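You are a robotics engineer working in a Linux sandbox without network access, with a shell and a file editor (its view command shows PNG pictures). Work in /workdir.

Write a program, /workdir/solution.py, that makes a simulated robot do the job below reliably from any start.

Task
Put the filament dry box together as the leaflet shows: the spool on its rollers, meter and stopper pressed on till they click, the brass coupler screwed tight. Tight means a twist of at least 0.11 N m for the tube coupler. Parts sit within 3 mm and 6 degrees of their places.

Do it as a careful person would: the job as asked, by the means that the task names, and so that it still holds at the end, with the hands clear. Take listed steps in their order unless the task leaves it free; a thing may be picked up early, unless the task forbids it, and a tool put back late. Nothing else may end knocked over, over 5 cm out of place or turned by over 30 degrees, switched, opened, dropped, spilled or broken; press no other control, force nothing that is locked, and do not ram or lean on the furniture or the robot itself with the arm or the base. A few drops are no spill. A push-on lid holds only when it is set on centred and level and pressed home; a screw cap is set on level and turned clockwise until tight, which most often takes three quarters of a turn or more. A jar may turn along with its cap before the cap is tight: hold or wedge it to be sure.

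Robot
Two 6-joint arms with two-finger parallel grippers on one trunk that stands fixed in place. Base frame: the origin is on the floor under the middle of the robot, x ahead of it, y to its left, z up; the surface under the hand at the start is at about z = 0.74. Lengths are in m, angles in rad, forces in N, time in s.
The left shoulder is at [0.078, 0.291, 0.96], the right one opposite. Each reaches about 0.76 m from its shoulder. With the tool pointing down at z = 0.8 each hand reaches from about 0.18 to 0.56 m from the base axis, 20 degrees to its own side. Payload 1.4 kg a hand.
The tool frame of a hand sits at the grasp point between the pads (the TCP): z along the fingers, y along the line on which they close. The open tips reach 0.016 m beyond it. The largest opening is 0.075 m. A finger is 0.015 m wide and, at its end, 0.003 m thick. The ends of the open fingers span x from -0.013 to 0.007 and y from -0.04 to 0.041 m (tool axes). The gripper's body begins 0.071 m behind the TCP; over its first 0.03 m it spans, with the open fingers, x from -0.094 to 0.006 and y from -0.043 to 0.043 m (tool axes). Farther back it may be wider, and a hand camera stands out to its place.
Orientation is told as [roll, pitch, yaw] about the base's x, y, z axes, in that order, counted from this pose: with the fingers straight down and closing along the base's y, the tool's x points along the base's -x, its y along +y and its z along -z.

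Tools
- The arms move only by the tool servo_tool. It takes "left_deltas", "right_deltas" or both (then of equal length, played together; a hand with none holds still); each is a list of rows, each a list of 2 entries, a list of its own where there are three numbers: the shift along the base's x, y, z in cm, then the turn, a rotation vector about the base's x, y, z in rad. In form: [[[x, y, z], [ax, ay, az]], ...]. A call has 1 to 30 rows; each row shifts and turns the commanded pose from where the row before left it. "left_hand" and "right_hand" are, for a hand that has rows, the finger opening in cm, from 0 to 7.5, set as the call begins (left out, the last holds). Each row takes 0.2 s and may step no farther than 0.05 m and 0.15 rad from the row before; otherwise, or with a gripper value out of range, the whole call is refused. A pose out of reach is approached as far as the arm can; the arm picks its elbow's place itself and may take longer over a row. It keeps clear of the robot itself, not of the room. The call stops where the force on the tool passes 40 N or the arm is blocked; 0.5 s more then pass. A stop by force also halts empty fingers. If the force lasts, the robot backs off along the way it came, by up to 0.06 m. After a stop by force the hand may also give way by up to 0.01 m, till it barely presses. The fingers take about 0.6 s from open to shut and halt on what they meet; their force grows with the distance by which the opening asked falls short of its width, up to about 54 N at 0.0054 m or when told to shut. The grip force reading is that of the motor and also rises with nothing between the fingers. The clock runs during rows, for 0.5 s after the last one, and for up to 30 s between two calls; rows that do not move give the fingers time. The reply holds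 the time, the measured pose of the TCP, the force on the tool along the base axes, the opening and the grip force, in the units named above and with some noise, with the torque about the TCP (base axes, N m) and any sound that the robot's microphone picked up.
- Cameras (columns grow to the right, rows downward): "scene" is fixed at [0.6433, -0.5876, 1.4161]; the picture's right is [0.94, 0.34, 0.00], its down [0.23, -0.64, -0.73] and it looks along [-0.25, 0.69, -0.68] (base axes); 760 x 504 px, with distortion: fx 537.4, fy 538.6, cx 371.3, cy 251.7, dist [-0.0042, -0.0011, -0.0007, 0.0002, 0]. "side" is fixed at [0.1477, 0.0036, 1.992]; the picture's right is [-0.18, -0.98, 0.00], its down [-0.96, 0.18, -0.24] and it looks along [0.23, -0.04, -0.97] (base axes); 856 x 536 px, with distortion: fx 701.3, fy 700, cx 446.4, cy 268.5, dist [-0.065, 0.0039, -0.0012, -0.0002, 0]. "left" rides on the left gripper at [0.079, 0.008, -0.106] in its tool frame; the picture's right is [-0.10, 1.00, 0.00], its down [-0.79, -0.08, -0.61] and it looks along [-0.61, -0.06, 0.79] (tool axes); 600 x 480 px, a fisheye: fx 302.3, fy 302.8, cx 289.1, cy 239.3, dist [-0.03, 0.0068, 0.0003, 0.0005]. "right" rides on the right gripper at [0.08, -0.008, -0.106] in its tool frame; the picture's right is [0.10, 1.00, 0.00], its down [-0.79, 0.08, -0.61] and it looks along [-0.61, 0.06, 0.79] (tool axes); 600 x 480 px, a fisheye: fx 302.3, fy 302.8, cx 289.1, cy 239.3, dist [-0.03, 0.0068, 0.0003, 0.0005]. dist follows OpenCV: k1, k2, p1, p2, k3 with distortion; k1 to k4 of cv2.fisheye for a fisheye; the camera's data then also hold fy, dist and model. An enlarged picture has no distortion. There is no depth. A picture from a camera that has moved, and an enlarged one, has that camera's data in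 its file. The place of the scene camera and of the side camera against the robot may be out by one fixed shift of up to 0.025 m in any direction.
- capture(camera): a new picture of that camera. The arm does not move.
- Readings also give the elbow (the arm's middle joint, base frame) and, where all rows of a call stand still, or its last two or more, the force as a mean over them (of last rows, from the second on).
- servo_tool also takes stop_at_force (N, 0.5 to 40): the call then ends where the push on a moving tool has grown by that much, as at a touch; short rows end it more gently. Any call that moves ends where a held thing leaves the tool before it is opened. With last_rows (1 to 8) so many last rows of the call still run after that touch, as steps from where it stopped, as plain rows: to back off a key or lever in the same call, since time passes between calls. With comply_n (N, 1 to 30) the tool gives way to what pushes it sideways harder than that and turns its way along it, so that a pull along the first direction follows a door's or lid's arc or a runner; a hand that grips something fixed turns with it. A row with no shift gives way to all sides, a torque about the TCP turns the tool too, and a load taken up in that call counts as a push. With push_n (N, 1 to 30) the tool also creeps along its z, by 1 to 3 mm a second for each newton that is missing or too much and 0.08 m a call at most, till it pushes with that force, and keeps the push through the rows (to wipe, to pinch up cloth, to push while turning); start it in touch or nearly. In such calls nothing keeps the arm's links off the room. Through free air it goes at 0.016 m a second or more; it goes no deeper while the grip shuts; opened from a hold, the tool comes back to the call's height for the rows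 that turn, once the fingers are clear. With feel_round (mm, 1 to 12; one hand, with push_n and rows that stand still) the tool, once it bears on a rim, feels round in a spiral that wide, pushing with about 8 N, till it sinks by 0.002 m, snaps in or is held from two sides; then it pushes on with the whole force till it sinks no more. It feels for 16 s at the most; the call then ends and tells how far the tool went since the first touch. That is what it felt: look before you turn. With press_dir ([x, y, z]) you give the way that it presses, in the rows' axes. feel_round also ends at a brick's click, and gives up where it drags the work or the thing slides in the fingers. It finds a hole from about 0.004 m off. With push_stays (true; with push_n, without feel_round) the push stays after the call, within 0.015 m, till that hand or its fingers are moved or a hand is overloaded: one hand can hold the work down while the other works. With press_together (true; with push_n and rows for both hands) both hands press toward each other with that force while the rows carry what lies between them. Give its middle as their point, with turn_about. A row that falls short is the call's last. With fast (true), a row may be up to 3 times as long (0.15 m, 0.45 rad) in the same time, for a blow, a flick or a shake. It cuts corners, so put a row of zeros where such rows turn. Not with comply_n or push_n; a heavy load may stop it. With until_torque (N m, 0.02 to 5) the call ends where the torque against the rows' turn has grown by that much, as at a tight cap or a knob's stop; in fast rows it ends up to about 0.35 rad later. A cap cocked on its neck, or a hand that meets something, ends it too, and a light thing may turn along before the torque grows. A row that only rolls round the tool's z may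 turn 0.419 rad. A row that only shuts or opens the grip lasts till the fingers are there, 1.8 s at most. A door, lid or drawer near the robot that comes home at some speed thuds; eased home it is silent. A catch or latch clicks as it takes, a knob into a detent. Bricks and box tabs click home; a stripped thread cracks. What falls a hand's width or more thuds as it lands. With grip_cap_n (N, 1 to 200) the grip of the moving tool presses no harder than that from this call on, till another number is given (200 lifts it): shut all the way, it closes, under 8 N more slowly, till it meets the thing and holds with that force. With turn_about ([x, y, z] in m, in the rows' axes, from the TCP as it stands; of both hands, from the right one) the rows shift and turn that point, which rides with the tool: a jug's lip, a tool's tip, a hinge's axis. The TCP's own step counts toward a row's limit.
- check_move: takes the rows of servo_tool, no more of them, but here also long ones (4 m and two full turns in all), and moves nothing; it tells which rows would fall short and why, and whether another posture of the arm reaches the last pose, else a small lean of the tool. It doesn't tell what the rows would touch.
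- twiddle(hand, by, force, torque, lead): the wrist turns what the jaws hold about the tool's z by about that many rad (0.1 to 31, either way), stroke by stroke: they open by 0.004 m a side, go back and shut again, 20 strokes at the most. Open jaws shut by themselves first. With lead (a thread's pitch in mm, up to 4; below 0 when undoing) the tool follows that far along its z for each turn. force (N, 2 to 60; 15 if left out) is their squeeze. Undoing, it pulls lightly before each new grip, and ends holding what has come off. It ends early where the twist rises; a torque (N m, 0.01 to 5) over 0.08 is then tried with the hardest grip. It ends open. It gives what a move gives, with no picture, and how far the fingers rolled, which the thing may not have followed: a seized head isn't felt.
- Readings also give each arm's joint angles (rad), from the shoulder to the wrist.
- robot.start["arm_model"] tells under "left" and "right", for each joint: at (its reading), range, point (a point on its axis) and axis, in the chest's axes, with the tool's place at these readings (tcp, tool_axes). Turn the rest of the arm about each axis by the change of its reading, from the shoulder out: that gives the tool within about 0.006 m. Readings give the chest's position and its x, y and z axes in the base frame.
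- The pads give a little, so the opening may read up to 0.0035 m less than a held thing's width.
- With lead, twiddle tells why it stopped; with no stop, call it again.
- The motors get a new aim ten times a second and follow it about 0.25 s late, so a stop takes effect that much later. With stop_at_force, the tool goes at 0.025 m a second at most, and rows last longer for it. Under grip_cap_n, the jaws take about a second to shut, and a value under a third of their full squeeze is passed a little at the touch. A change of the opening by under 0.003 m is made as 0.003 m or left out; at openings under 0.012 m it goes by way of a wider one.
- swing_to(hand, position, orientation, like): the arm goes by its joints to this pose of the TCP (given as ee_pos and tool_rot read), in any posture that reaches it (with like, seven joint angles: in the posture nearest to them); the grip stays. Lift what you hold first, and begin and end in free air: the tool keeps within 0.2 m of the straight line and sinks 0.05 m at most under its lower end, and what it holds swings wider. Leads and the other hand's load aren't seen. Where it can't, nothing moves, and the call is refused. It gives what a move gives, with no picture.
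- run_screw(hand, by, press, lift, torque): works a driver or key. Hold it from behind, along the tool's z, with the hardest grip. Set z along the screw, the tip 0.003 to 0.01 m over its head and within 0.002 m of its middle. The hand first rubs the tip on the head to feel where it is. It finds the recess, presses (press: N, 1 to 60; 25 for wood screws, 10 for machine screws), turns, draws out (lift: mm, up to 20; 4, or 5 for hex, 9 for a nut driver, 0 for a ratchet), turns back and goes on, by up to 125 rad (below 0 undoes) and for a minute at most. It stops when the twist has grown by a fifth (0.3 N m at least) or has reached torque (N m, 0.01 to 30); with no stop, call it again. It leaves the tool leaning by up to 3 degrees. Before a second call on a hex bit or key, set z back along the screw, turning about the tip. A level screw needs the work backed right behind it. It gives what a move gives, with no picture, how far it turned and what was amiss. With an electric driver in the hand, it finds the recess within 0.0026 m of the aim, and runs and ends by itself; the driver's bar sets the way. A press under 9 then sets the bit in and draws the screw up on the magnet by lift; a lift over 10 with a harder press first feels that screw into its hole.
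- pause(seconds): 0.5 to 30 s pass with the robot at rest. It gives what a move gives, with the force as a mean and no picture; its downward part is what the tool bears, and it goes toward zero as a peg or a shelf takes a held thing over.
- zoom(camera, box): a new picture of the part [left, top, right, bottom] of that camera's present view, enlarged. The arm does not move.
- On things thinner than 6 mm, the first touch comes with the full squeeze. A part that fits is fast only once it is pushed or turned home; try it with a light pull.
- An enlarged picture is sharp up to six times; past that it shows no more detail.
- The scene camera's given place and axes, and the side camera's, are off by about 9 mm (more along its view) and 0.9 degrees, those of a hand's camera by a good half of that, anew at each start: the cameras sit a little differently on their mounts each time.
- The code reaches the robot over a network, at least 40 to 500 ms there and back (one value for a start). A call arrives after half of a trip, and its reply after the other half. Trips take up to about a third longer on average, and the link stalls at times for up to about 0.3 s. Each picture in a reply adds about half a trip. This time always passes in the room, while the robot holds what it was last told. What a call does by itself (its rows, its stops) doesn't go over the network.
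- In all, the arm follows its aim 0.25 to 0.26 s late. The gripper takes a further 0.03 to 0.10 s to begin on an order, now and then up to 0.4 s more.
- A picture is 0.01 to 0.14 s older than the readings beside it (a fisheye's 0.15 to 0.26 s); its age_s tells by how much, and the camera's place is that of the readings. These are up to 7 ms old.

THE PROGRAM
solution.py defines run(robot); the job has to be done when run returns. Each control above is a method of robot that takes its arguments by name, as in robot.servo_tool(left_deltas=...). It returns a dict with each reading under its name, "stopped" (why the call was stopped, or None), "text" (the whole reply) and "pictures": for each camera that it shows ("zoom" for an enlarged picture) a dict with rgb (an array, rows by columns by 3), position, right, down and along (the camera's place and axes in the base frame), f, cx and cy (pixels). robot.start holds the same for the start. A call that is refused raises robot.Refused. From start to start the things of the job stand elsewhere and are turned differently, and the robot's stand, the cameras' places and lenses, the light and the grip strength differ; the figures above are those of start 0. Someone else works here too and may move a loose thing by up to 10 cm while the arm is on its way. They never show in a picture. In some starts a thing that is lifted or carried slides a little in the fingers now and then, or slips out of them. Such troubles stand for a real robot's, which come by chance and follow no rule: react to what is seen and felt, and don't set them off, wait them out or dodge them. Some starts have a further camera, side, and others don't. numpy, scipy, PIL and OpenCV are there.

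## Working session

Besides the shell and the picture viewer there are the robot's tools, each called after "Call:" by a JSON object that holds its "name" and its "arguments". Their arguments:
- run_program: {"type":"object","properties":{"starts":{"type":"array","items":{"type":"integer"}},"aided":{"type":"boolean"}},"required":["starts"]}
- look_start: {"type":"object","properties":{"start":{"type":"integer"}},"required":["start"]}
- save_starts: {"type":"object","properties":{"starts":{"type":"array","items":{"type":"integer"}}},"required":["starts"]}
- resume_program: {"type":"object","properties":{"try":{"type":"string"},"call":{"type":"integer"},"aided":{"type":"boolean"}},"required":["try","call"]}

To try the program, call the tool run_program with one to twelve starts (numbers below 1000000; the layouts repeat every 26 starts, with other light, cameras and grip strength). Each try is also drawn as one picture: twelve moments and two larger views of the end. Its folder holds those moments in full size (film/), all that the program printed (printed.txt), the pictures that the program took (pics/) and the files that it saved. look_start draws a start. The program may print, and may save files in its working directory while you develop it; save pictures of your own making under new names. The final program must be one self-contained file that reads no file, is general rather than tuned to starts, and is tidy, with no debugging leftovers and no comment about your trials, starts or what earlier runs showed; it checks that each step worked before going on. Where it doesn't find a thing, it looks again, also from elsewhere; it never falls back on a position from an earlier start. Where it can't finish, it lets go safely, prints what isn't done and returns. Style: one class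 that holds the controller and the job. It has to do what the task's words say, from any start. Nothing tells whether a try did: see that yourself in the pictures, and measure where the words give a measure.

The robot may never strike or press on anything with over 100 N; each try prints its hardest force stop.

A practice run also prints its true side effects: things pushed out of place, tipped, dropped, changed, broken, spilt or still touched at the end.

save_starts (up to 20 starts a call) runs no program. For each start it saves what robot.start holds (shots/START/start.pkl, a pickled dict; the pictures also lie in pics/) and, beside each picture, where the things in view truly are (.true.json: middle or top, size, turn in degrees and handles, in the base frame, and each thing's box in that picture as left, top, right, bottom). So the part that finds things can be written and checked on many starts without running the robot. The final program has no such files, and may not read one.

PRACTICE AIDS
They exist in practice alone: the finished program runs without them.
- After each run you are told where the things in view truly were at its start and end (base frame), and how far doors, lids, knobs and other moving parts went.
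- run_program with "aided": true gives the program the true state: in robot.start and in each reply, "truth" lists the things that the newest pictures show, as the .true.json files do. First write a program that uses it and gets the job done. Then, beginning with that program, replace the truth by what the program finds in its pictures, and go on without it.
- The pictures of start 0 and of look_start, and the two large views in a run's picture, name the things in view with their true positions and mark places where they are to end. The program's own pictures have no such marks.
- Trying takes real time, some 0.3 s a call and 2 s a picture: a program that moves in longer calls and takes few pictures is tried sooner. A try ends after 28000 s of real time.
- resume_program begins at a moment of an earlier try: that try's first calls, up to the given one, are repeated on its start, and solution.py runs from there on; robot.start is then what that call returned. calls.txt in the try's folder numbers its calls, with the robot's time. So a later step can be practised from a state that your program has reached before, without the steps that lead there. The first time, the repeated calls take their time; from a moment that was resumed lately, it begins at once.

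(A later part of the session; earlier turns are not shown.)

```bash
cd /workdir; cat src/e_kinds.py src/i_hands.py src/j_job.py
```

```text
# ---------------------------------------------------------------- what is known of each kind of thing

def upright_box(x, y, z):
    """A box from three (low, high) pairs in mm."""
    limits = np.array([x, y, z]) * MM
    return box(shift(limits.mean(1)), np.diff(limits)[:, 0] / 2)


def upright_drum(radius, z, centre=(0, 0)):
    return drum(shift(np.array([*centre, np.mean(z)]) * MM), radius * MM, (z[1] - z[0]) / 2 * MM)


def attitudes(tilts, yaws, axis=Y):
    """Ways to lie: each a tilt with the yaws that it may have, all in degrees."""
    return [(spin(axis * tilt * DEG), yaws) for tilt in tilts]


def filling(solid):
    """Balls (x, y, z, radius) that fill a box or drum."""
    radius = np.clip(solid.half.min() / 2, min(solid.half.min(), 5 * MM), 20 * MM)
    inner = solid.half - radius
    points = block(*(np.linspace(-half, half, int(np.ceil(half / radius / 0.9)) + 1) for half in inner))
    if solid.round:
        points[:, :2] *= np.minimum(1, inner[0] / np.maximum(length(points[:, :2]), 1e-9))[:, None]
    return np.c_[carry(solid.frame, points), np.full(len(points), radius)]


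def kind(name, paints, voxel, rests, solids):
    """paints: the colours it is searched by; voxel: the search's grain in mm; rests: how it may lie;
    solids: the room it takes up."""
    balls = np.concatenate([filling(solid) for solid in solids])
    return Record(name=name, shape=SHAPES[name], paints=paints, voxel=voxel * MM, rests=rests, solids=solids, balls=balls,
                  core=np.random.default_rng(0).choice(balls[:, :3], 30), size=length(SHAPES[name].high - SHAPES[name].low))


HALF_TURN, FULL_TURN, FLAT = range(0, 180, 15), range(0, 360, 15), attitudes([0], [0])
KINDS = {k.name: k for k in (
    kind("base", ["teal"], 10, attitudes([0], range(0, 180, 9)),
         [upright_box((-102, 102), (-48, 48), (0, 7)), upright_box((-95, 95), (31, 40), (0, 29)),
          upright_box((-95, 95), (-40, -31), (0, 29)), upright_box((62, 94), (-31, 31), (0, 24)),
          upright_box((-94, -62), (-31, 31), (0, 24))]),
    kind("hood", ["teal"], 10, attitudes([0], range(0, 360, 9)),
         [upright_box((-99, 99), (-44, 44), (0, 143)), upright_box((-22, 22), (-7, 7), (140, 167)),
          upright_drum(24.3, (140, 149.3), (-62, 0)), upright_drum(5, (140, 151), (46, -22)),
          upright_drum(5, (140, 151), (76, 16))]),
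    kind("leaflet", ["paper"], 10, attitudes([0], range(-40, 41, 4)),
         [box(pose(turn(Y * LEAFLET_SLANT), (0.078, 0, 0.127)), (0.005, 0.21, 0.15)), upright_box((60, 230), (-210, 210), (0, 100))]),
    kind("basket", ["paper"], 10, attitudes([0], range(0, 180, 9)),
         [upright_box((-149, 149), (-119, 119), (0, 63)), upright_box((-115, 115), (-80, 80), (0, 100))]),
    kind("board", ["lit grey", "pale"], 10, attitudes([0], range(0, 360, 3)),
         [upright_box((-285, 285), (-150, 150), (0, 6)), upright_box((147, 243), (-110, -42), (0, 8.5)),
          upright_box((147, 243), (-110, -101), (0, 18)), upright_box((147, 243), (-51, -42), (0, 18)),
          upright_box((156, 244), (50, 110), (0, 12)), upright_box((156, 172), (50, 110), (0, 21)),
          upright_box((228, 244), (50, 110), (0, 21))]),
    kind("spool", ["purple", "lit card"], 7, attitudes([90], HALF_TURN) + attitudes([70, 52, 35], FULL_TURN) + FLAT,
         [upright_drum(60, (-22, 22))]),
    kind("cartridge", ["lit grey", "lit granule"], 4,
         attitudes([0, 90], HALF_TURN) + attitudes([30, 62], FULL_TURN) + attitudes([90], HALF_TURN, X),
         [upright_box((-11, 11), (-25, 25), (-29, 29))]),
    kind("roller", ["lit white"], 4, attitudes([90], HALF_TURN) + FLAT,
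         [upright_drum(8, (-36.5, 36.5)), upright_drum(10.5, (24, 29.6)), upright_drum(10.5, (-29.6, -24))]),
    kind("meter", ["black", "lit display"], 4, attitudes([0], range(0, 180, 20)), [upright_drum(20.5, (-8, 8))]),
    kind("stopper", ["red"], 4, FLAT + attitudes([90], range(0, 360, 30)), [upright_drum(8.5, (-7.7, 7.7))]),
    kind("coupler", ["brass", "blue"], 4, FLAT + attitudes([100], range(0, 360, 30)),
         [upright_drum(11, (-9, 2.3)), upright_drum(7, (0, 9))]),
)}

PAD = np.array([1, 0, 10.5]) * MM        # where the pads bear on a small thing, in the tool frame


def grips(*families):
    """Tool poses in a part's frame. Each family is (point between the pads in mm, closing axis, the fingers'
    direction, pitches about the closing axis in degrees, width in mm, cost)."""
    tools, widths, costs = [], [], []
    for point, closing, fingers, pitches, width, cost in families:
        upright = pose(np.c_[np.cross(closing, fingers), closing, fingers], np.array(point) * MM)
        tools += [upright @ spin(Y * pitch * DEG) @ shift(-PAD) for pitch in pitches]
        widths += [width * MM] * len(pitches)
        costs += [cost] * len(pitches)
    return Record(tools=np.array(tools), widths=np.array(widths), costs=np.array(costs, float))


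def handling(name, squeeze, weight, rise, turns, grips):
    """squeeze and weight in N; rise: how far over its seat the part is clear of it, in mm; turns: its symmetries."""
    vars(KINDS[name]).update(squeeze=squeeze, weight=weight, rise=rise * MM, turns=np.array(turns), grips=grips)


ROUND = list(spins(Z, np.arange(0, 360, 10) * DEG))
ROUND_BOTH_WAYS = ROUND + [each @ spin(X * np.pi) for each in ROUND]
SLIGHT, STEEP = range(-30, 31, 10), range(-70, 71, 10)
handling("roller", 15, 0.2, 12, ROUND_BOTH_WAYS, grips(*[((1, 0, z), Y, -X, STEEP, 16, abs(z) / 40) for z in (-10, 0, 10)]))
handling("cartridge", 15, 0.4, 20, [np.eye(4)] + [spin(axis * np.pi) for axis in (X, Y, Z)],
         grips(*[((0, 0, z), X, -Z, STEEP, 22, cost) for z, cost in ((12, 0), (19, 0.3))],
               *[((0, 0, z), Y, -Z, STEEP, 50, cost) for z, cost in ((12, 0.15), (19, 0.45))]))
handling("spool", 30, 3.0, 30, ROUND_BOTH_WAYS,
         grips(*[((r, 0, 0), Z, -X, range(-45, 46, 15), 44, cost) for r, cost in ((33, 0), (45, 0.5))]))
handling("hood", 30, 2.0, 140, [np.eye(4)],
         grips(*[((0, 0, 153), axis * s, -Z, range(-50, 51, 10), width, 0) for axis, width in ((X, 44), (Y, 14)) for s in (-1, 1)]))
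handling("meter", 20, 0.2, 8, [np.eye(4)], grips(*[((0, 0, 5), each[:3, 0], -Z, SLIGHT, 41, 0) for each in ROUND]))
handling("stopper", 20, 0.05, 10, ROUND, grips(((0, 0, 1.5), Y, -Z, STEEP, 17, 0)))
handling("coupler", 20, 0.2, 10, ROUND, grips(((0, 0, -0.5), Y, -Z, STEEP, 21.6, 0)))


def seats(*places, attitude=np.eye(4)):
    return [shift(np.array(place) * MM) @ attitude for place in places]


# Where each kind of part belongs: the thing that carries it, and its poses in that thing's frame.
SEATS = {
    "roller": ("base", seats((-36, 0, 21.3), (36, 0, 21.3), attitude=spin(X * np.pi / 2))),
    "cartridge": ("base", seats((-78, 0, 36), (78, 0, 36))),
    "spool": ("base", seats((0, 0, 79), attitude=spin(X * np.pi / 2))),
    "hood": ("base", seats((0, 0, 7)) + seats((0, 0, 7), attitude=spin(Z * np.pi))),
    "stopper": ("hood", seats((46, -22, 150.7))),
    "meter": ("hood", seats((-62, 0, 151))),
    "coupler": ("hood", seats((76, 16, 152))),
}

FURNITURE = [upright_box((-1000, 2000), (-2000, 2000), (0, 740)),       # the table
             upright_box((-100, 162), (-420, 420), (790, 860)),         # the robot's stand, its mast and the arms' feet
             upright_drum(45, (850, 1600), (-30, 0)), upright_drum(65, (850, 1050), (60, 300)),
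             upright_drum(65, (850, 1050), (60, -300))]
UNSEEN = [upright_box((150, 1000), (-1000, 1000), (700, 920)), upright_box((590, 1000), (-1000, 1000), (700, 1020))]
WORK_AREA = np.array([[0.16, -0.72], [0.76, 0.46]])

    # ------------------------------------------------------------ choosing a grasp

    def effort(self, arm, tools, openings, solids, rise):
        """Cost of each tool pose for coming in along the fingers and for lifting from there; inf where it can't be."""
        stops = [tools, tools @ shift(-Z * 0.02), tools @ shift(-Z * STANDOFF), shift(Z * rise / 2) @ tools, shift(Z * rise) @ tools]
        joints = joints_for(arm, np.array(stops))
        room, gap = joint_room(joints).min(0), np.full(len(tools), -1.0)
        for opening in np.unique(openings):
            chosen = (room > 0.04) & (openings == opening) & (tools[:, 2, 2] < 0.1)
            if chosen.any():
                gaps = arm_clearance(arm, joints[:, chosen].reshape(-1, 6), hand_balls(opening), solids)
                gap[chosen] = gaps.reshape(len(stops), -1).min(0)
        cost = (np.arccos(np.clip(-tools[:, 2, 2], -1, 1)) ** 2 + 2 * tools[:, 2, 1] ** 2 + 4 * np.maximum(0.25 - room, 0)
                + 120 * np.maximum(0.006 - gap, 0))
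        return np.where(gap > 0, cost, np.inf)

    def best_turns(self, arm, frames, grips, spare, solids, rise):
        """For each grip, the least cost over some poses of a part, and the pose that has it."""
        tools = np.array(frames)[None] @ grips.tools[:, None]
        openings = np.repeat(np.minimum(grips.widths + spare, OPEN), len(frames))
        costs = self.effort(arm, tools.reshape(-1, 4, 4), openings, solids, rise).reshape(tools.shape[:2])
        return costs.min(1), np.array(frames)[costs.argmin(1)]

    def access(self, thing, frames, spare, rise, *ignored):
        """For each arm and each grip of a part, the cost of having it so at one of some poses, and the best pose."""
        turned = np.concatenate([frame @ thing.kind.turns for frame in frames])
        both = [self.best_turns(arm, turned, thing.kind.grips, spare, self.obstacles(thing, *ignored), rise) for arm in self.arms]
        return Record(costs=np.array([costs for costs, _ in both]) + thing.kind.grips.costs / 2, poses=[poses for _, poses in both])

    def grounded(self, thing):
        """A thing's pose, raised if it seems to reach into what it lies on."""
        corners = carry(thing.pose, thing.kind.shape.corners)
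        on_board = distance_to(placed(self.board.kind.solids, self.board.pose)[0], corners * [1, 1, 0] + Z * 0.743) < -2 * MM
        return shift(Z * np.clip(np.max(np.where(on_board, BOARD, TABLE) - corners[:, 2]), 0, 0.008)) @ thing.pose

    def joined(self, thing, taking, setting, carrier):
        """The cheapest way to take a part and to set it down with one grip."""
        costs = taking.costs + setting.costs
        arm, k = np.unravel_index(costs.argmin(), costs.shape)
        return Record(thing=thing, arm=self.arms[arm], cost=costs[arm, k], width=thing.kind.grips.widths[k], carrier=carrier,
                      grip=inverse(self.grounded(thing)) @ taking.poses[arm][k] @ thing.kind.grips.tools[k],
                      seat=inverse(carrier.pose) @ setting.poses[arm][k])

    def places_aside(self, thing, avoided):
        """Poses in which a part stands on a bare place of the board, away from some points."""
        kind, result = thing.kind, []
        spots = carry(self.board.pose, block(np.arange(-0.27, 0.28, 0.015), np.arange(-0.135, 0.14, 0.015), (0.006,)))
        solids = self.obstacles(thing)
        slab, solids = solids.pop(len(FURNITURE)), solids[1:]
        for rest in kind.stands:
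            rest = shift(-Z * carry(rest, kind.shape.corners)[:, 2].min()) @ rest
            for yaw in kind.yaws:
                frames = np.array([standing(spot, yaw) @ rest for spot in spots])
                cores = carry_each(frames, kind.core)
                room = np.min([distance_to(solid, cores).min(1) for solid in solids if solid.frame[2, 3] + solid.half[2] > BOARD + 0.002], 0)
                merit = (np.minimum(room, 0.07) + np.minimum(length(spots[:, None] - avoided).min(1), 0.17)
                         - 0.4 * np.abs(spots[:, 0] - 0.37))
                usable = (room > 0.025) & (distance_to(slab, carry_each(frames, kind.foot(rest)) * [1, 1, 0] + Z * 0.743).max(1) < -0.0029)
                for side in (spots[:, 1] > 0.05, np.abs(spots[:, 1]) <= 0.05, spots[:, 1] < -0.05):
                    if (usable & side).any():
                        result.append(frames[np.where(usable & side, merit, -9).argmax()])
        return result

    def plan(self, thing):
        """The next move that brings a part nearer to its seat: there, to a better place, or of a thing in the way."""
        carrier, seats = self.free_seats(thing)
        taking = self.access(thing, [self.grounded(thing)], SPARE, 0.03)
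        seating = self.access(thing, [carrier.pose @ seat for seat in seats], SPARE / 2, thing.kind.rise + 0.01)
        best = self.joined(thing, taking, seating, carrier)
        if np.isfinite(best.cost):
            return best
        raise Trouble(f"no grasp for the {thing.name}")

    # ------------------------------------------------------------ taking and setting down

    def take(self, plan):
        """Grasp a part as planned and lift it."""
        arm, thing = plan.arm, plan.thing
        self.choose(arm)
        self.travel(arm, joints_for(arm, self.grounded(thing) @ plan.grip @ shift(-Z * STANDOFF)), min(plan.width + SPARE, OPEN))
        if not self.refit(thing, self.close_up(arm, thing, 0.02), (0.004, 0.08), (9, 6, 4, 2, 1, 0.7)):
            raise self.missing(thing)
        arm.engaged = True
        self.glide(arm, thing.pose @ plan.grip @ shift(-Z * 0.022))
        self.settle(arm, thing.pose @ plan.grip @ shift(-Z * 0.022), within=(1.5 * MM, 3 * MM, 0.03))
        self.glide(arm, thing.pose @ plan.grip, 0.006, fine=True)
        if not self.refit(thing, self.close_up(arm, thing), (0.0015, 0.03)):
            raise self.missing(thing, "is not between the fingers")
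        self.settle(arm, thing.pose @ plan.grip, within=(1.5 * MM, 1.2 * MM, 0.04), tries=3)
        self.grip(arm, 0, grip_cap_n=thing.kind.squeeze)
        if abs(arm.opening - plan.width + MM) > 4 * MM:
            raise self.missing(thing, "was missed by the fingers")
        arm.held, arm.width, arm.load, thing.carrier = thing, arm.opening, thing.kind.weight, None
        arm.grasp = self.squared(inverse(true_tool(arm)) @ thing.pose, inverse(plan.grip))
        self.glide(arm, shift(Z * 0.03) @ true_tool(arm), 0.006)
        arm.engaged = False
        self.check_hold(arm)

    @staticmethod
    def squared(grasp, planned):
        """A part's pose in the hand after the pads have centred it and turned it square to their faces."""
        result = pose(swing(grasp[:3, :3] @ planned[1, :3], Y)) @ shift(-PAD) @ grasp
        return shift(PAD + Y * (planned[1, 3] - result[1, 3])) @ result

    def check_hold(self, arm, view=None):
        """See how the part sits in the fingers now."""
        thing = arm.held
        view = view or self.close_up(arm, thing)
        tool = true_tool(arm, view.joints)
        lever = np.eye(6)
        lever[:3, 3:] = np.cross(np.eye(3), arm.grasp[:3, 3] - PAD).T
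        spread = np.kron(np.eye(2), tool[:3, :3]) @ lever * [0.002, 0.0005, 0.002, 0.015, 0.1, 0.015]
        found = fit(thing.kind.shape, tool @ arm.grasp, [view], spread @ spread.T, (6, 4, 2, 1, 0.7, 0.5))
        if found.support >= SURE:
            arm.grasp, thing.pose = inverse(tool) @ found.pose, found.pose
        return found

    def bring(self, arm, carrier, seat):
        """Carry the held part to just over its seat, and line it up there. Returns the seat as it is approached."""
        thing, kind = arm.held, arm.held.kind
        held = Record(tools=inverse(arm.grasp)[None], widths=np.array([arm.width]))
        cost, goal = self.best_turns(arm, carrier.pose @ seat @ kind.turns, held, SPARE / 2, self.obstacles(), kind.rise + 0.01)
        if not np.isfinite(cost[0]):
            raise Trouble(f"the {thing.name} can't be set down from this grasp")
        seat = inverse(carrier.pose) @ goal[0]
        self.travel(arm, joints_for(arm, shift(Z * (kind.rise + 0.015)) @ goal[0] @ inverse(arm.grasp)))
        for height in (kind.rise + 0.004, kind.rise + 0.001):
            self.check_hold(arm)
            self.refit(carrier, self.close_up(arm, carrier), (0.002, 0.01))
            goal = shift(Z * height) @ carrier.pose @ seat @ inverse(arm.grasp)
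            if height > kind.rise + 0.002:
                self.glide(arm, goal, 0.005)
            self.settle(arm, goal, self.foot_of(arm))
        return seat

    @staticmethod
    def foot_of(arm):
        """The middle of the held part's lowest level, in the tool frame."""
        thing = arm.held
        middle = carry(thing.pose, thing.kind.shape.centre)
        return carry(inverse(true_tool(arm)), np.r_[middle[:2], carry(thing.pose, thing.kind.shape.corners)[:, 2].min()])

    def lower(self, arm, carrier, seat, beyond=0.005):
        """Let the held part down into its seat; returns how far above it the part stays."""
        goal = carrier.pose @ seat @ inverse(arm.grasp)
        self.glide(arm, shift(-Z * beyond) @ goal, 0.003, fine=True, free=False)
        return true_tool(arm)[2, 3] - goal[2, 3]

    def release(self, arm):
        """Let go without a jolt, and draw the hand back."""
        arm.load = 0.0
        self.relax(arm)
        arm.held, arm.engaged = None, False
        self.grip(arm, arm.opening + SPARE / 2)
        self.glide(arm, true_tool(arm) @ shift(-Z * STANDOFF), 0.008)

    # ------------------------------------------------------------ the job

    def free_seats(self, thing):
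        """The part's carrier, and those seats on it that no other part has taken."""
        name, seats = SEATS[thing.kind.name]
        carrier = self.things[name]
        taken = [other.pose[:3, 3] for other in self.things.values() if other.kind is thing.kind and other.carrier and other is not thing]
        return carrier, [seat for seat in seats if all(length((carrier.pose @ seat)[:3, 3] - place) > 0.02 for place in taken)]

    def misfit(self, thing):
        """How far a part is from the nearest of its seats, as a distance and an angle."""
        carrier, seats = self.free_seats(thing)
        poses = np.concatenate([carrier.pose @ seat @ thing.kind.turns for seat in seats])
        centre = thing.kind.shape.centre
        distances = length(carry_each(poses, centre[None])[:, 0] - carry(thing.pose, centre))
        angles = length(turn_of(poses @ inverse(thing.pose)))
        if len(thing.kind.turns) >= len(ROUND):
            angles = np.arccos(np.clip(poses[:, :3, 2] @ thing.pose[:3, 2], -1, 1))
        best = (distances / (3 * MM) + angles / (6 * DEG)).argmin()
        return distances[best], angles[best]

    def move(self, plan):
        arm, thing, carrier = plan.arm, plan.thing, plan.carrier
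        self.take(plan)
        seat = self.bring(arm, carrier, plan.seat)
        self.lower(arm, carrier, seat)
        self.release(arm)
        view = self.close_up(arm, thing, 0.03)
        self.refit(carrier, view, (0.002, 0.01))
        if not self.refit(thing, view):
            raise self.missing(thing, "did not stay where it was put")

    def clear_up(self):
        """Get the hands free and find what is lost."""
        for arm in self.arms:
            if arm.engaged or arm.held:
                self.release(arm)
        while self.lost:
            self.find(self.lost[0])
            self.lost.pop(0)

    def install(self, thing):
        for _ in range(6):
            try:
                self.clear_up()
                distance, angle = self.misfit(thing)
                if distance < 3 * MM and angle < 6 * DEG:
                    thing.carrier = self.free_seats(thing)[0]
                    return
                self.move(self.plan(thing))
            except Trouble as trouble:
                print(f"Trying again: {trouble}.")
        raise Trouble(f"the {thing.name} could not be fitted")
```

```bash
cd /workdir; cat src/h_survey.py src/c_models.py; cat dev/devjob.py dev/harness.py
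```

```text
    def others(self, thing):
        """The shapes and poses of all things but one."""
        return [(other.kind.shape, other.pose) for other in self.things.values() if other is not thing]

    def shift_to(self, thing, frame):
        """Note a new pose of a thing, and so of the parts that sit on it."""
        for rider in self.things.values():
            if rider.carrier is thing:
                self.shift_to(rider, frame @ inverse(thing.pose) @ rider.pose)
        thing.pose = frame

    def close_up(self, arm, thing, margin=0.012):
        model = thing.kind.shape
        return self.look_at(arm, carry(thing.pose, model.centre), 0.42 * length(model.high - model.low) + margin)

    def refit(self, thing, view, spread=(0.003, 0.04), reaches=(6, 4, 2, 1, 0.7)):
        """Refine a thing's pose from one view; returns whether the view shows it there."""
        found = fit(thing.kind.shape, thing.pose, [view], np.repeat(spread, 3), reaches, others=self.others(thing))
        if found.support >= SURE:
            self.shift_to(thing, found.pose)
        return found.support >= SURE

    # ------------------------------------------------------------ finding things

    def viewpoints(self, arm, points, distances, count=2500):
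        """Random free postures in which the hand's camera looks down at one of the points, with the camera's poses."""
        draw = self.random.uniform
        targets = points[self.random.integers(len(points), size=count)]
        bearing = np.arctan2(targets[:, 1] - arm.foot[1, 3], targets[:, 0] - arm.foot[0, 3])
        tools = (spins(Z, bearing) @ spins(Y, draw(-0.8, 0.3, count)) @ spins(X, draw(-0.4, 0.4, count))
                 @ spins(Z, draw(-1.9, 1.9, count)) @ spin(Y * np.pi))
        rays = sight_lines(arm.lens, draw((0.3, 0.15), (0.7, 0.4), (count, 2)) * arm.size) * draw(*distances, (count, 1))
        tools[:, :3, 3] = targets - (tools[:, :3, :3] @ carry(arm.mount, rays)[..., None])[..., 0]
        joints = joints_for(arm, tools)
        good = (joint_room(joints) > 0.07) & (tools[:, 2, 3] > 0.83)
        good[good] = arm_clearance(arm, joints[good], self.balls_of(arm, OPEN), self.obstacles()) > PADDING
        return joints[good], tools[good] @ arm.mount

    def sight_quality(self, arm, cameras, points):
        """For each camera pose, how well it shows each point: 0 if hidden, 1 from straight above at 0.3 m."""
        pixels = np.clip(project(arm.lens, carry_each(np.linalg.inv(cameras), points)), 0, arm.size - 1).astype(int)
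        solids = [solid for solid in self.obstacles() if all(solid is not space for space in self.unseen)]
        offsets = cameras[:, None, :3, 3] - points
        steep = unit(offsets)[..., 2]
        return (arm.sight[pixels[..., 1], pixels[..., 0]] * in_sight(cameras[:, :3, 3], points, solids)
                * (steep > 0.6) * steep * 0.3 / length(offsets))

    def vantage(self, arm, spots, wanted, distances, bonus=None):
        """Go where the hand's camera best shows the wanted spots; returns how much each is wanted after that."""
        joints, cameras = self.viewpoints(arm, spots[wanted > 0.3 * np.median(wanted)], distances)
        quality = self.sight_quality(arm, cameras, spots)
        gain = quality @ wanted
        gain = gain / max(gain.max(initial=0), 1e-9) - 0.1 * np.abs(joints - arm.joints).max(1)
        for best in np.argsort(-gain - (bonus(joints, cameras) if bonus else 0))[:5]:
            with contextlib.suppress(NoWay):
                self.travel(arm, joints[best], OPEN)
                return wanted * (1 - 0.6 * np.minimum(quality[best], 1))
        raise NoWay(f"no place for the {arm.name} hand to look from")

    def survey(self):
        """Look over the table with both hands, learn the arms' errors from the base, and find every thing."""
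        spots, wanted = spots_in(np.array([[0.19, -0.55], [0.7, 0.41]]), 0.05), 1.0
        for arm in self.arms[::-1]:
            self.choose(arm)
            arm.sight = cv2.erode(open_sight(self.picture(arm)), np.ones((25, 25)), borderValue=0)
            own_side, own_fingers = np.where(spots[:, 1] * arm.side > -0.17, 1, 0.05), []
            for step in range(12):
                known = [s.joints for s in self.sightings if s.arm is arm]
                if len(known) >= 6 and step >= 7:
                    break
                bonus = functools.partial(self.new_look_at_base, arm, known) if len(known) < 6 else None
                wanted = self.vantage(arm, spots, wanted * own_side, (0.33, 0.47), bonus) / own_side
                if step < 2:
                    own_fingers.append(self.picture(arm, [190, 160, 390, 360]))
                    self.sight_fingers(arm, own_fingers)
                self.views.append(self.picture(arm))
                self.sight_base(self.views[-1])
            self.park(arm)
            self.views = [self.posed(view) for view in self.views]
            self.identify("hood")
        if "base" not in self.things:
            raise Trouble("the base was not found")
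        for name in ("leaflet", "spool", "basket", "meter", "stopper", "coupler", "roller 1", "roller 2", "cartridge 1", "cartridge 2", "board"):
            self.identify(name)
        self.board, self.unseen = self.things.pop("board"), []

    def new_look_at_base(self, arm, known, joints, cameras):
        """What it is worth to see the base from postures unlike the known ones."""
        base = self.things.get("base")
        outline = carry(base.pose if base else standing([0.46, -0.04, BOARD]), block((-0.1, 0.1), (-0.05, 0.05), (0.031,)))
        novelty = np.min([length((joints - q) * [2, 1, 1, 1, 2, 0.6]) for q in known] + [np.full(len(joints), 1.5)], 0)
        return self.sight_quality(arm, cameras, outline).all(1) * (0.3 + 0.5 * novelty)

    def identify(self, name):
        """Take the best candidate in the survey's views for a thing."""
        kind = KINDS[name.split()[0]]
        self.things.pop(name, None)
        found = candidates(kind, self.views, WORK_AREA, [TABLE + 0.003 * (kind.size < LARGE)], self.things.values())
        if found:
            self.things[name] = Record(name=name, kind=kind, pose=found[0].pose, carrier=None, score=found[0].score)

    def find(self, thing):
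        """Look for a thing that isn't where it was: round that place first, then all over the table."""
        kind, place, views = thing.kind, thing.pose[:3, 3], []
        rest = [other for other in self.things.values() if other is not thing and not rides_on(other, thing)]
        for radius, count in ((0.14, 4), (0.24, 4), (1, 10)):
            area = np.clip([place[:2] - radius, place[:2] + radius], *WORK_AREA)
            spots = spots_in(area, min(radius / 4, 0.05))
            wanted = 1 / (0.5 + length(spots - place) / radius)
            self.unseen = [upright_box(*area.T / MM, (700, (BOARD + min(kind.size, 0.175)) / MM))]
            tops = [carry(other.pose, other.kind.shape.corners)[:, 2].max() for other in rest
                    if other.kind.name != "leaflet" and length(other.pose[:2, 3] - place[:2]) < radius + other.kind.size / 2]
            for arm in sorted(self.arms, key=lambda arm: -arm.side * place[1])[:1 if radius < 0.2 else 2]:
                self.choose(arm)
                for _ in range(count if radius < 0.2 else count // 2):
                    wanted = self.vantage(arm, spots, wanted, (0.22, 0.33) if radius < 0.2 else (0.3, 0.45))
                    views.append(self.picture(arm))
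            for top in (0, max(tops, default=0)):
                levels = np.arange(TABLE + 0.003, max(top + 0.005, BOARD), 2.5 * kind.voxel)
                found = candidates(kind, views, area, levels, rest)
                if found and found[0].score > (LIKELY if radius < 1 else 0.7 * LIKELY):
                    self.shift_to(thing, found[0].pose)
                    self.unseen, thing.carrier = [], None
                    return
        raise Trouble(f"the {thing.name} was not found")

    def sight_base(self, view):
        """Use a view of the base, where it shows well, to refine the calibration."""
        base, arm = self.things.get("base"), view.arm
        guesses = [base.pose] if base else []
        if not any(s.arm is arm for s in self.sightings):
            guesses += [g.pose for g in distinct(search(KINDS["base"], [view], WORK_AREA, [BOARD]), 0.04, 0.3)[:3]]
        fits = [fit(SHAPES["base"], guess, [view], [0.03] * 3 + [0.1] * 3, (25, 15, 8, 4, 2, 1, 1)) for guess in guesses]
        found = max(fits, key=lambda f: f.support, default=None)
        if found is None or found.support < 0.42 or found.seen < 0.2:
            return found
        if base is None:
            base = self.things["base"] = Record(name="base", kind=KINDS["base"], pose=found.pose, carrier=None)
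        if found.pose[:3, 0] @ base.pose[:3, 0] < 0:
            found.pose = found.pose @ spin(Z * np.pi)
        self.sightings.append(Record(arm=arm, joints=view.joints, from_tool=arm.mount @ inverse(view.pose) @ found.pose))
        errors, base.pose, found.misfit = calibrate(self.arms, self.sightings, base.pose)
        for each, values in zip(self.arms, errors):
            each.errors = values
        return found

# ---------------------------------------------------------------- the kit and the gripper (mm)

def base_shape():
    solids = [("teal", slab(102, 48, 6, (0, 7)))]
    for s in (-1, 1):
        for x0, x1, c0, c1 in ((-95, -39.4, 2, 1.5), (-32.6, 32.6, 1.5, 1.5), (39.4, 95, 1.5, 2)):
            solids.append(("teal", np.r_[block((x0, x1), (s * 31, s * 40), (1, 25)),
                                         block((x0 + c0, x1 - c1), (s * 31, s * 38), (28.8,))]))
        solids += [("teal", block((-95, 95), (s * 31, s * 40), (1, 19))),
                   ("teal", block((-95, 95), (s * 38, s * 40), (1, 24.9))),
                   ("teal", block((s * 62, s * 65.5), (-31, 31), (1, 23.7))),
                   ("teal", block((s * 90.5, s * 94), (-31, 31), (1, 23.7)))]
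        solids += [("teal", block((e * 62, e * 94), (s * 26.5, s * 31), (1, 23.7))) for e in (-1, 1)]
    return shape(*solids)


def hood_shape():
    solids = [("teal", slab(99, 44, 4, (140.3, 143))),
              ("teal", np.r_[slab(21.8, 6.8, 2, (142, 165)), slab(20.3, 5.3, 1, (166.8,))]),
              ("white", lathe([(4.9, 142), (4.9, 150.2), (3.9, 151.2)], (46, -22), 20)),
              ("brass", lathe([(5, 142), (5, 150), (4, 151)], (76, 16), 20))]
    ring = lathe([(20.8, 142), (20.8, 149.3), (24.3, 142), (24.3, 149.3)], (-62, 0), 24).reshape(4, 24, 3)
    solids += [("teal", np.r_[ring[:, k - 1], ring[:, k]]) for k in range(24)]
    for s in (-1, 1):
        solids += [("teal", block((-98.6, 98.6), (s * 41.2, s * 44), (0, 6))),
                   ("teal", block((s * 96.3, s * 98.7), (-43.9, 43.9), (0, 6)))]
    return shape(*solids)


def both_ends(*solids):
    return [(paint, points * [1, 1, s]) for paint, points in solids for s in (-1, 1)]


def basket_shape():
    rim = [slab(145 - inset, 115 - inset, 20 - inset, (0,)) for inset in (0, 4.5)]
    order = np.argsort(np.arctan2(rim[0][:, 1], rim[0][:, 0]))
    outer, inner = rim[0][order], rim[1][order]
    walls = [np.array([outer[k - 1], outer[k], inner[k - 1], inner[k]]) for k in range(len(order))]
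    return shape(*[("paper", np.r_[wall, wall + Z * 60]) for wall in walls])


LEAFLET_SLANT = 30 * DEG
SHAPES = {
    "leaflet": shape(("paper", carry(spin(Y * LEAFLET_SLANT), block((0, 3), (-210, 210), (1, 297))))),
    "basket": basket_shape(),
    "board": shape(("pale", slab(285, 150, 8, (0, 6))), ("grey", block((147, 243), (-110, -42), (5, 8.5))),
                   *[("grey", np.r_[block((156, 244), (50, 110), (5, 9)), block(end, (50, 110), (21,))])
                     for end in ((156, 159), (241, 244))]),
    "base": base_shape(),
    "hood": hood_shape(),
    "roller": shape(("white", lathe([(8, -25), (8, 25)], sides=24)),
                    *both_ends(("white", lathe([(8, 24), (10.5, 26.5), (10.5, 29.6)], sides=24)),
                               ("any", lathe([(2.3, 27), (2.3, 36.5)], sides=16)))),
    "spool": shape(("purple", lathe([(53.7, -19.5), (53.7, 19.5)], sides=48)),
                   *both_ends(("card", lathe([(60, 19.5), (60, 22)], sides=48)),
                              ("black", lathe([(16, 0), (16, 22.05)], sides=24)))),
    "cartridge": shape(("grey", np.r_[slab(11, 25, 2, (-27.8, 27.8)), slab(9.8, 23.8, 1, (-29, 29))]),
                       ("granule", block((-11.05, 11.05), (-22.5, 22.5), (-23.5, 23.5))),
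                       ("granule", block((-8.3, 8.3), (-25.05, 25.05), (-23.5, 23.5)))),
    "meter": shape(("black", lathe([(20.5, -8), (20.5, 7), (19.5, 8)])),
                   ("display", block((-15, 15), (-8.6, 8.6), (0, 8.05)))),
    "stopper": shape(("red", lathe([(8.5, -7.7), (8.5, 6.2), (7, 7.7)])),
                     ("black", lathe([(5, -7.75), (5, 0)], sides=24))),
    "coupler": shape(("brass", lathe([(10.8, -9), (10.8, 2.2)])), ("blue", lathe([(5.9, 0), (5.9, 7)], sides=24)),
                     ("blue", lathe([(6.9, 6.8), (6.9, 9)], sides=24))),
}
FINGER_SECTIONS = ((16, -4.1, 5.3, -0.3, 2), (14.5, -5.5, 6.5, -0.35, 2.5), (-13, -30, 6.8, 0.66, 7.5),
                   (-53.7, -66.1, 6.6, 3.25, 24.8))      # z, back x, front x, inner y, outer y
PALM = shape(("finger", block((-96, 9), (-70, 70), (-85, -50))), ("finger", lathe([(30, -200), (30, -80)], (-44, 0), 12)))


@functools.lru_cache
def fingers_shape(opening):
    half = opening / 2 / MM
    solids = []
    for s in (-1, 1):
        cuts = [block((back, front), (s * (half + inner), s * (half + outer)), (z,))
                for z, back, front, inner, outer in FINGER_SECTIONS]
        solids += [("finger", np.concatenate(cuts[:3])), ("finger", np.concatenate(cuts[2:]))]
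    return shape(*solids)

"""logging subclass + checkpoints"""
from harness import *
import harness, io
class P(pickle.Pickler):
    def persistent_id(s,o):
        if isinstance(o,Record) and 'voxel' in vars(o): return o.name
class U(pickle.Unpickler):
    def persistent_load(s,p): return KINDS[p]
def mm(v): return np.round(np.asarray(v)*1000,1)
_fit=harness.fit; LAST=[None]
def fit_logged(*a,**k):
    LAST[0]=_fit(*a,**k); return LAST[0]
harness.fit=fit_logged
_cand=harness.candidates
def cand_logged(kind,views,area,levels,things,*a):
    t0=time.process_time(); r=_cand(kind,views,area,levels,things,*a)
    print('    cand',kind.name,len(levels),'levels',f'{time.process_time()-t0:.0f}s',[(round(c.support*100),round(c.score*100),mm(c.pose[:3,3]).round().astype(int).tolist()) for c in r[:3]]); return r
harness.candidates=cand_logged
class Dev(DryBoxJob):
    verbose=1
    def log(s,*a): print(f'[{s.robot.n} {s.robot.t:.0f}s]',*a)
    def save(s,tag):
        d={k:v for k,v in vars(s).items() if k not in('robot','reply','heard')}
        for v in s.views: v.cache={}
        if tag!='survey': d['views']=[]
        d['_n']=s.robot.n; d['_truth']=s.robot.truth
        P(open(f'state_{tag}.pkl','wb')).dump(d); s.log('checkpoint',tag)
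    @classmethod
    def resume(cls,tap,path):
        s=cls.__new__(cls); d=U(open(path,'rb')).load(); tap.n=d.pop('_n'); tap.truth={**d.pop('_truth'),**tap.truth}
        vars(s).update(d); s.robot=tap; s.heard=''; s.reply=tap.start; return s
    def shot(s,tag,view,items):
        cv2.imwrite(f'o_{s.robot.n:04d}_{tag}.jpg',overlay(view,items)[...,::-1])
    def refit(s,thing,view,*a,**k):
        p=thing.pose; r=super().refit(thing,view,*a,**k); f=LAST[0]
        s.log('  refit',thing.name,f'sup {f.support:.2f} seen {f.seen:.2f} moved',mm(between(p,f.pose)))
        s.shot(thing.name.replace(' ',''),view,[(thing.kind.shape,f.pose)]); return r
    def check_hold(s,arm,view=None):
        g=arm.grasp; view=view or s.close_up(arm,arm.held); r=super().check_hold(arm,view); f=LAST[0]
        s.log('  hold',f'open {arm.opening*1000:.1f} sup {f.support:.2f} seen {f.seen:.2f} moved',mm(between(g,arm.grasp)),'F',arm.force)
        s.shot('hold',view,[(arm.held.kind.shape,f.pose)]); return r
    def settle(s,arm,goal,point=PAD,*a,**k):
        n=s.robot.n; e=lambda:mm(np.r_[carry(goal,point)-carry(true_tool(arm),point),between(true_tool(arm),goal)[3:]]); e0=e()
        super().settle(arm,goal,point,*a,**k); s.log('  settle',e0[:3],'->',e(),s.robot.n-n,'steps')
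    def find(s,thing):
        s.log('FIND',thing.name,mm(thing.pose[:3,3])); super().find(thing); s.log('  found',mm(centre_of(thing)),'z-axis',thing.pose[:3,2].round(2).tolist(),[(t['centre'],t['tilt']) for t in s.robot.truth.get(thing.kind.name,[])])
    def take(s,plan):
        thing=plan.thing; t=thing.pose@plan.grip; s.log('TAKE',thing.name,plan.arm.name,f'cost {plan.cost:.2f} width {plan.width*1000:.0f} tilt {np.arccos(-t[2,2])/DEG:.0f}'); super().take(plan)
    def lower(s,arm,*a,**k):
        p=true_tool(arm); r=super().lower(arm,*a,**k); s.log('  lower: above',mm(r),'moved',mm(between(p,true_tool(arm))),'F',arm.force); return r
    def read(s,reply):
        super().read(reply)
        t=reply.get('text','')
        if reply.get('stopped') or any(w in t for w in('sound','click','thud','crack','hear')): s.log('  !!',reply.get('stopped'),[l for l in t.split('\n') if not l.startswith(('left_','right_','chest','t:'))])
    def truth_rel(s,name):
        T=s.robot.truth; b=T['base'][0]; B=standing(np.array(b['centre'])-[0,0,.0145],b['yaw']*DEG)
        return [(mm(carry(inverse(B),t['centre'])).tolist(),t['yaw']-b['yaw'],t['tilt']) for t in T.get(name,[])]
def start(robot,state=None):
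    sys.stdout=open('log.txt','w',buffering=1)
    tap=Tap(robot); return Dev.resume(tap,state) if state else Dev(tap)
"""dev harness: loads src/*.py, records replies, replays them"""
import sys,os,glob,pickle,time,traceback,shutil
os.environ.setdefault('OPENBLAS_NUM_THREADS','1')
sys.path.insert(0,'/workdir/dev')
SRC=os.environ.get('SRC','/workdir/src')
SOURCE=''.join(open(f).read() for f in sorted(glob.glob(SRC+'/[a-y]*.py')))
def load(text,name):
    open(name,'w').write(text); exec(compile(text,name,'exec'),globals())
load(SOURCE,os.path.abspath('loaded.py') if '/runs/' in os.getcwd() else '/workdir/tmp/loaded.py')
cv2.setNumThreads(1)
np.set_printoptions(suppress=True,precision=1,linewidth=170)
NAMES={'roller base':'base','clear hood':'hood','sample spool':'spool','spool roller':'roller','desiccant cartridge':'cartridge','humidity meter':'meter','outlet stopper':'stopper','tube coupler':'coupler','dry box leaflet':'leaflet','shirt basket':'basket'}
class Tap:
    """wraps the robot; keeps replies (without pixels) and the newest truth"""
    def __init__(s,robot):
        s.r=robot; s.start=robot.start; s.Refused=robot.Refused; s.log=[]; s.truth={}; s.n=0; s.t=0; s.note(robot.start)
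    def note(s,r):
        s.t=r.get('t',s.t); new={}
        for t in r.get('truth') or []:
            if t['name'] in NAMES: new.setdefault(NAMES[t['name']],[]).append(t)
        for k,v in new.items():
            if k in('roller','cartridge') and len(v)<2:
                v=v+sorted(s.truth.get(k,[]),key=lambda t:-length(np.subtract(t['centre'],v[0]['centre'])))[:1]
            s.truth[k]=v
    def __getattr__(s,name):
        def f(**k):
            s.n+=1
            try: r=getattr(s.r,name)(**k)
            except s.Refused as e: s.log.append((name,k,str(e))); raise
            c=dict(r)
            if 'pictures' in c: c['pictures']={a:{x:y for x,y in p.items() if x!='rgb'} for a,p in c['pictures'].items()}
            s.log.append((name,k,c)); s.note(r); return r
        return f
    def save(s): pickle.dump(dict(start=dict(s.start),log=s.log),open('tape.pkl','wb'))
class Done(BaseException): pass
class Replay:
    class Refused(Exception): pass
    def __init__(s,folder,stop=10**9):
        d=pickle.load(open(folder+'/tape.pkl','rb')); s.start=d['start']; s.log=d['log']; s.i=0; s.folder=folder; s.stop=stop
        s.files=[f for f in sorted(glob.glob(folder+'/pics/*.png'),key=lambda f:int(os.path.basename(f).split('_')[0])) if not os.path.basename(f).startswith('000_')]
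    def __getattr__(s,name):
        def f(**k):
            if s.i>=min(len(s.log),s.stop): raise Done('end of tape')
            n,kk,r=s.log[s.i]; s.i+=1
            if n!=name: raise Done(f'diverged at {s.i}: {name} vs {n}')
            if isinstance(r,str): raise s.Refused(r)
            r=dict(r)
            if r.get('pictures'): r['pictures']={a:{**p,'rgb':cv2.imread(s.files.pop(0))[...,::-1].copy()} for a,p in r['pictures'].items()}
            return r
        return f
def centre_of(thing,frame=None):
    frame=thing.pose if frame is None else frame
    return carry(frame,thing.kind.shape.centre)
def overlay(view,items,k=1,crop=False):
    im=np.clip(view.rgb.astype(np.float32)*170/np.exp(view.tone[1]),0,255).astype(np.uint8)
    im=cv2.resize(im,None,fx=k,fy=k,interpolation=cv2.INTER_CUBIC); allp=[]
    for n,(model,frame) in enumerate(items):
        pixel=length(carry(frame,model.centre)-view.pose[:3,3])/view.lens['f']
        e=visible_edges(model,frame,view,max(.3*MM,pixel*.5),int(np.clip(length(model.high-model.low)/pixel*k*1.2,60,900)),[it for j,it in enumerate(items) if j!=n])
        px=(project(view.lens,carry(inverse(view.pose)@frame,e.points))+.5)*k-.5; allp.append(px)
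        for x,y in px: cv2.circle(im,(int(x*16),int(y*16)),16,(255,0,255),-1,cv2.LINE_AA,4)
    if crop and sum(map(len,allp))>5:
        a=np.concatenate(allp); c=(a.min(0)+a.max(0))/2; h=int((a.max(0)-a.min(0)).max()*.6+12)
        im=cv2.getRectSubPix(im,(2*h,2*h),(float(int(c[0]))+.5,float(int(c[1]))+.5))
    return im
from mont import mont
```

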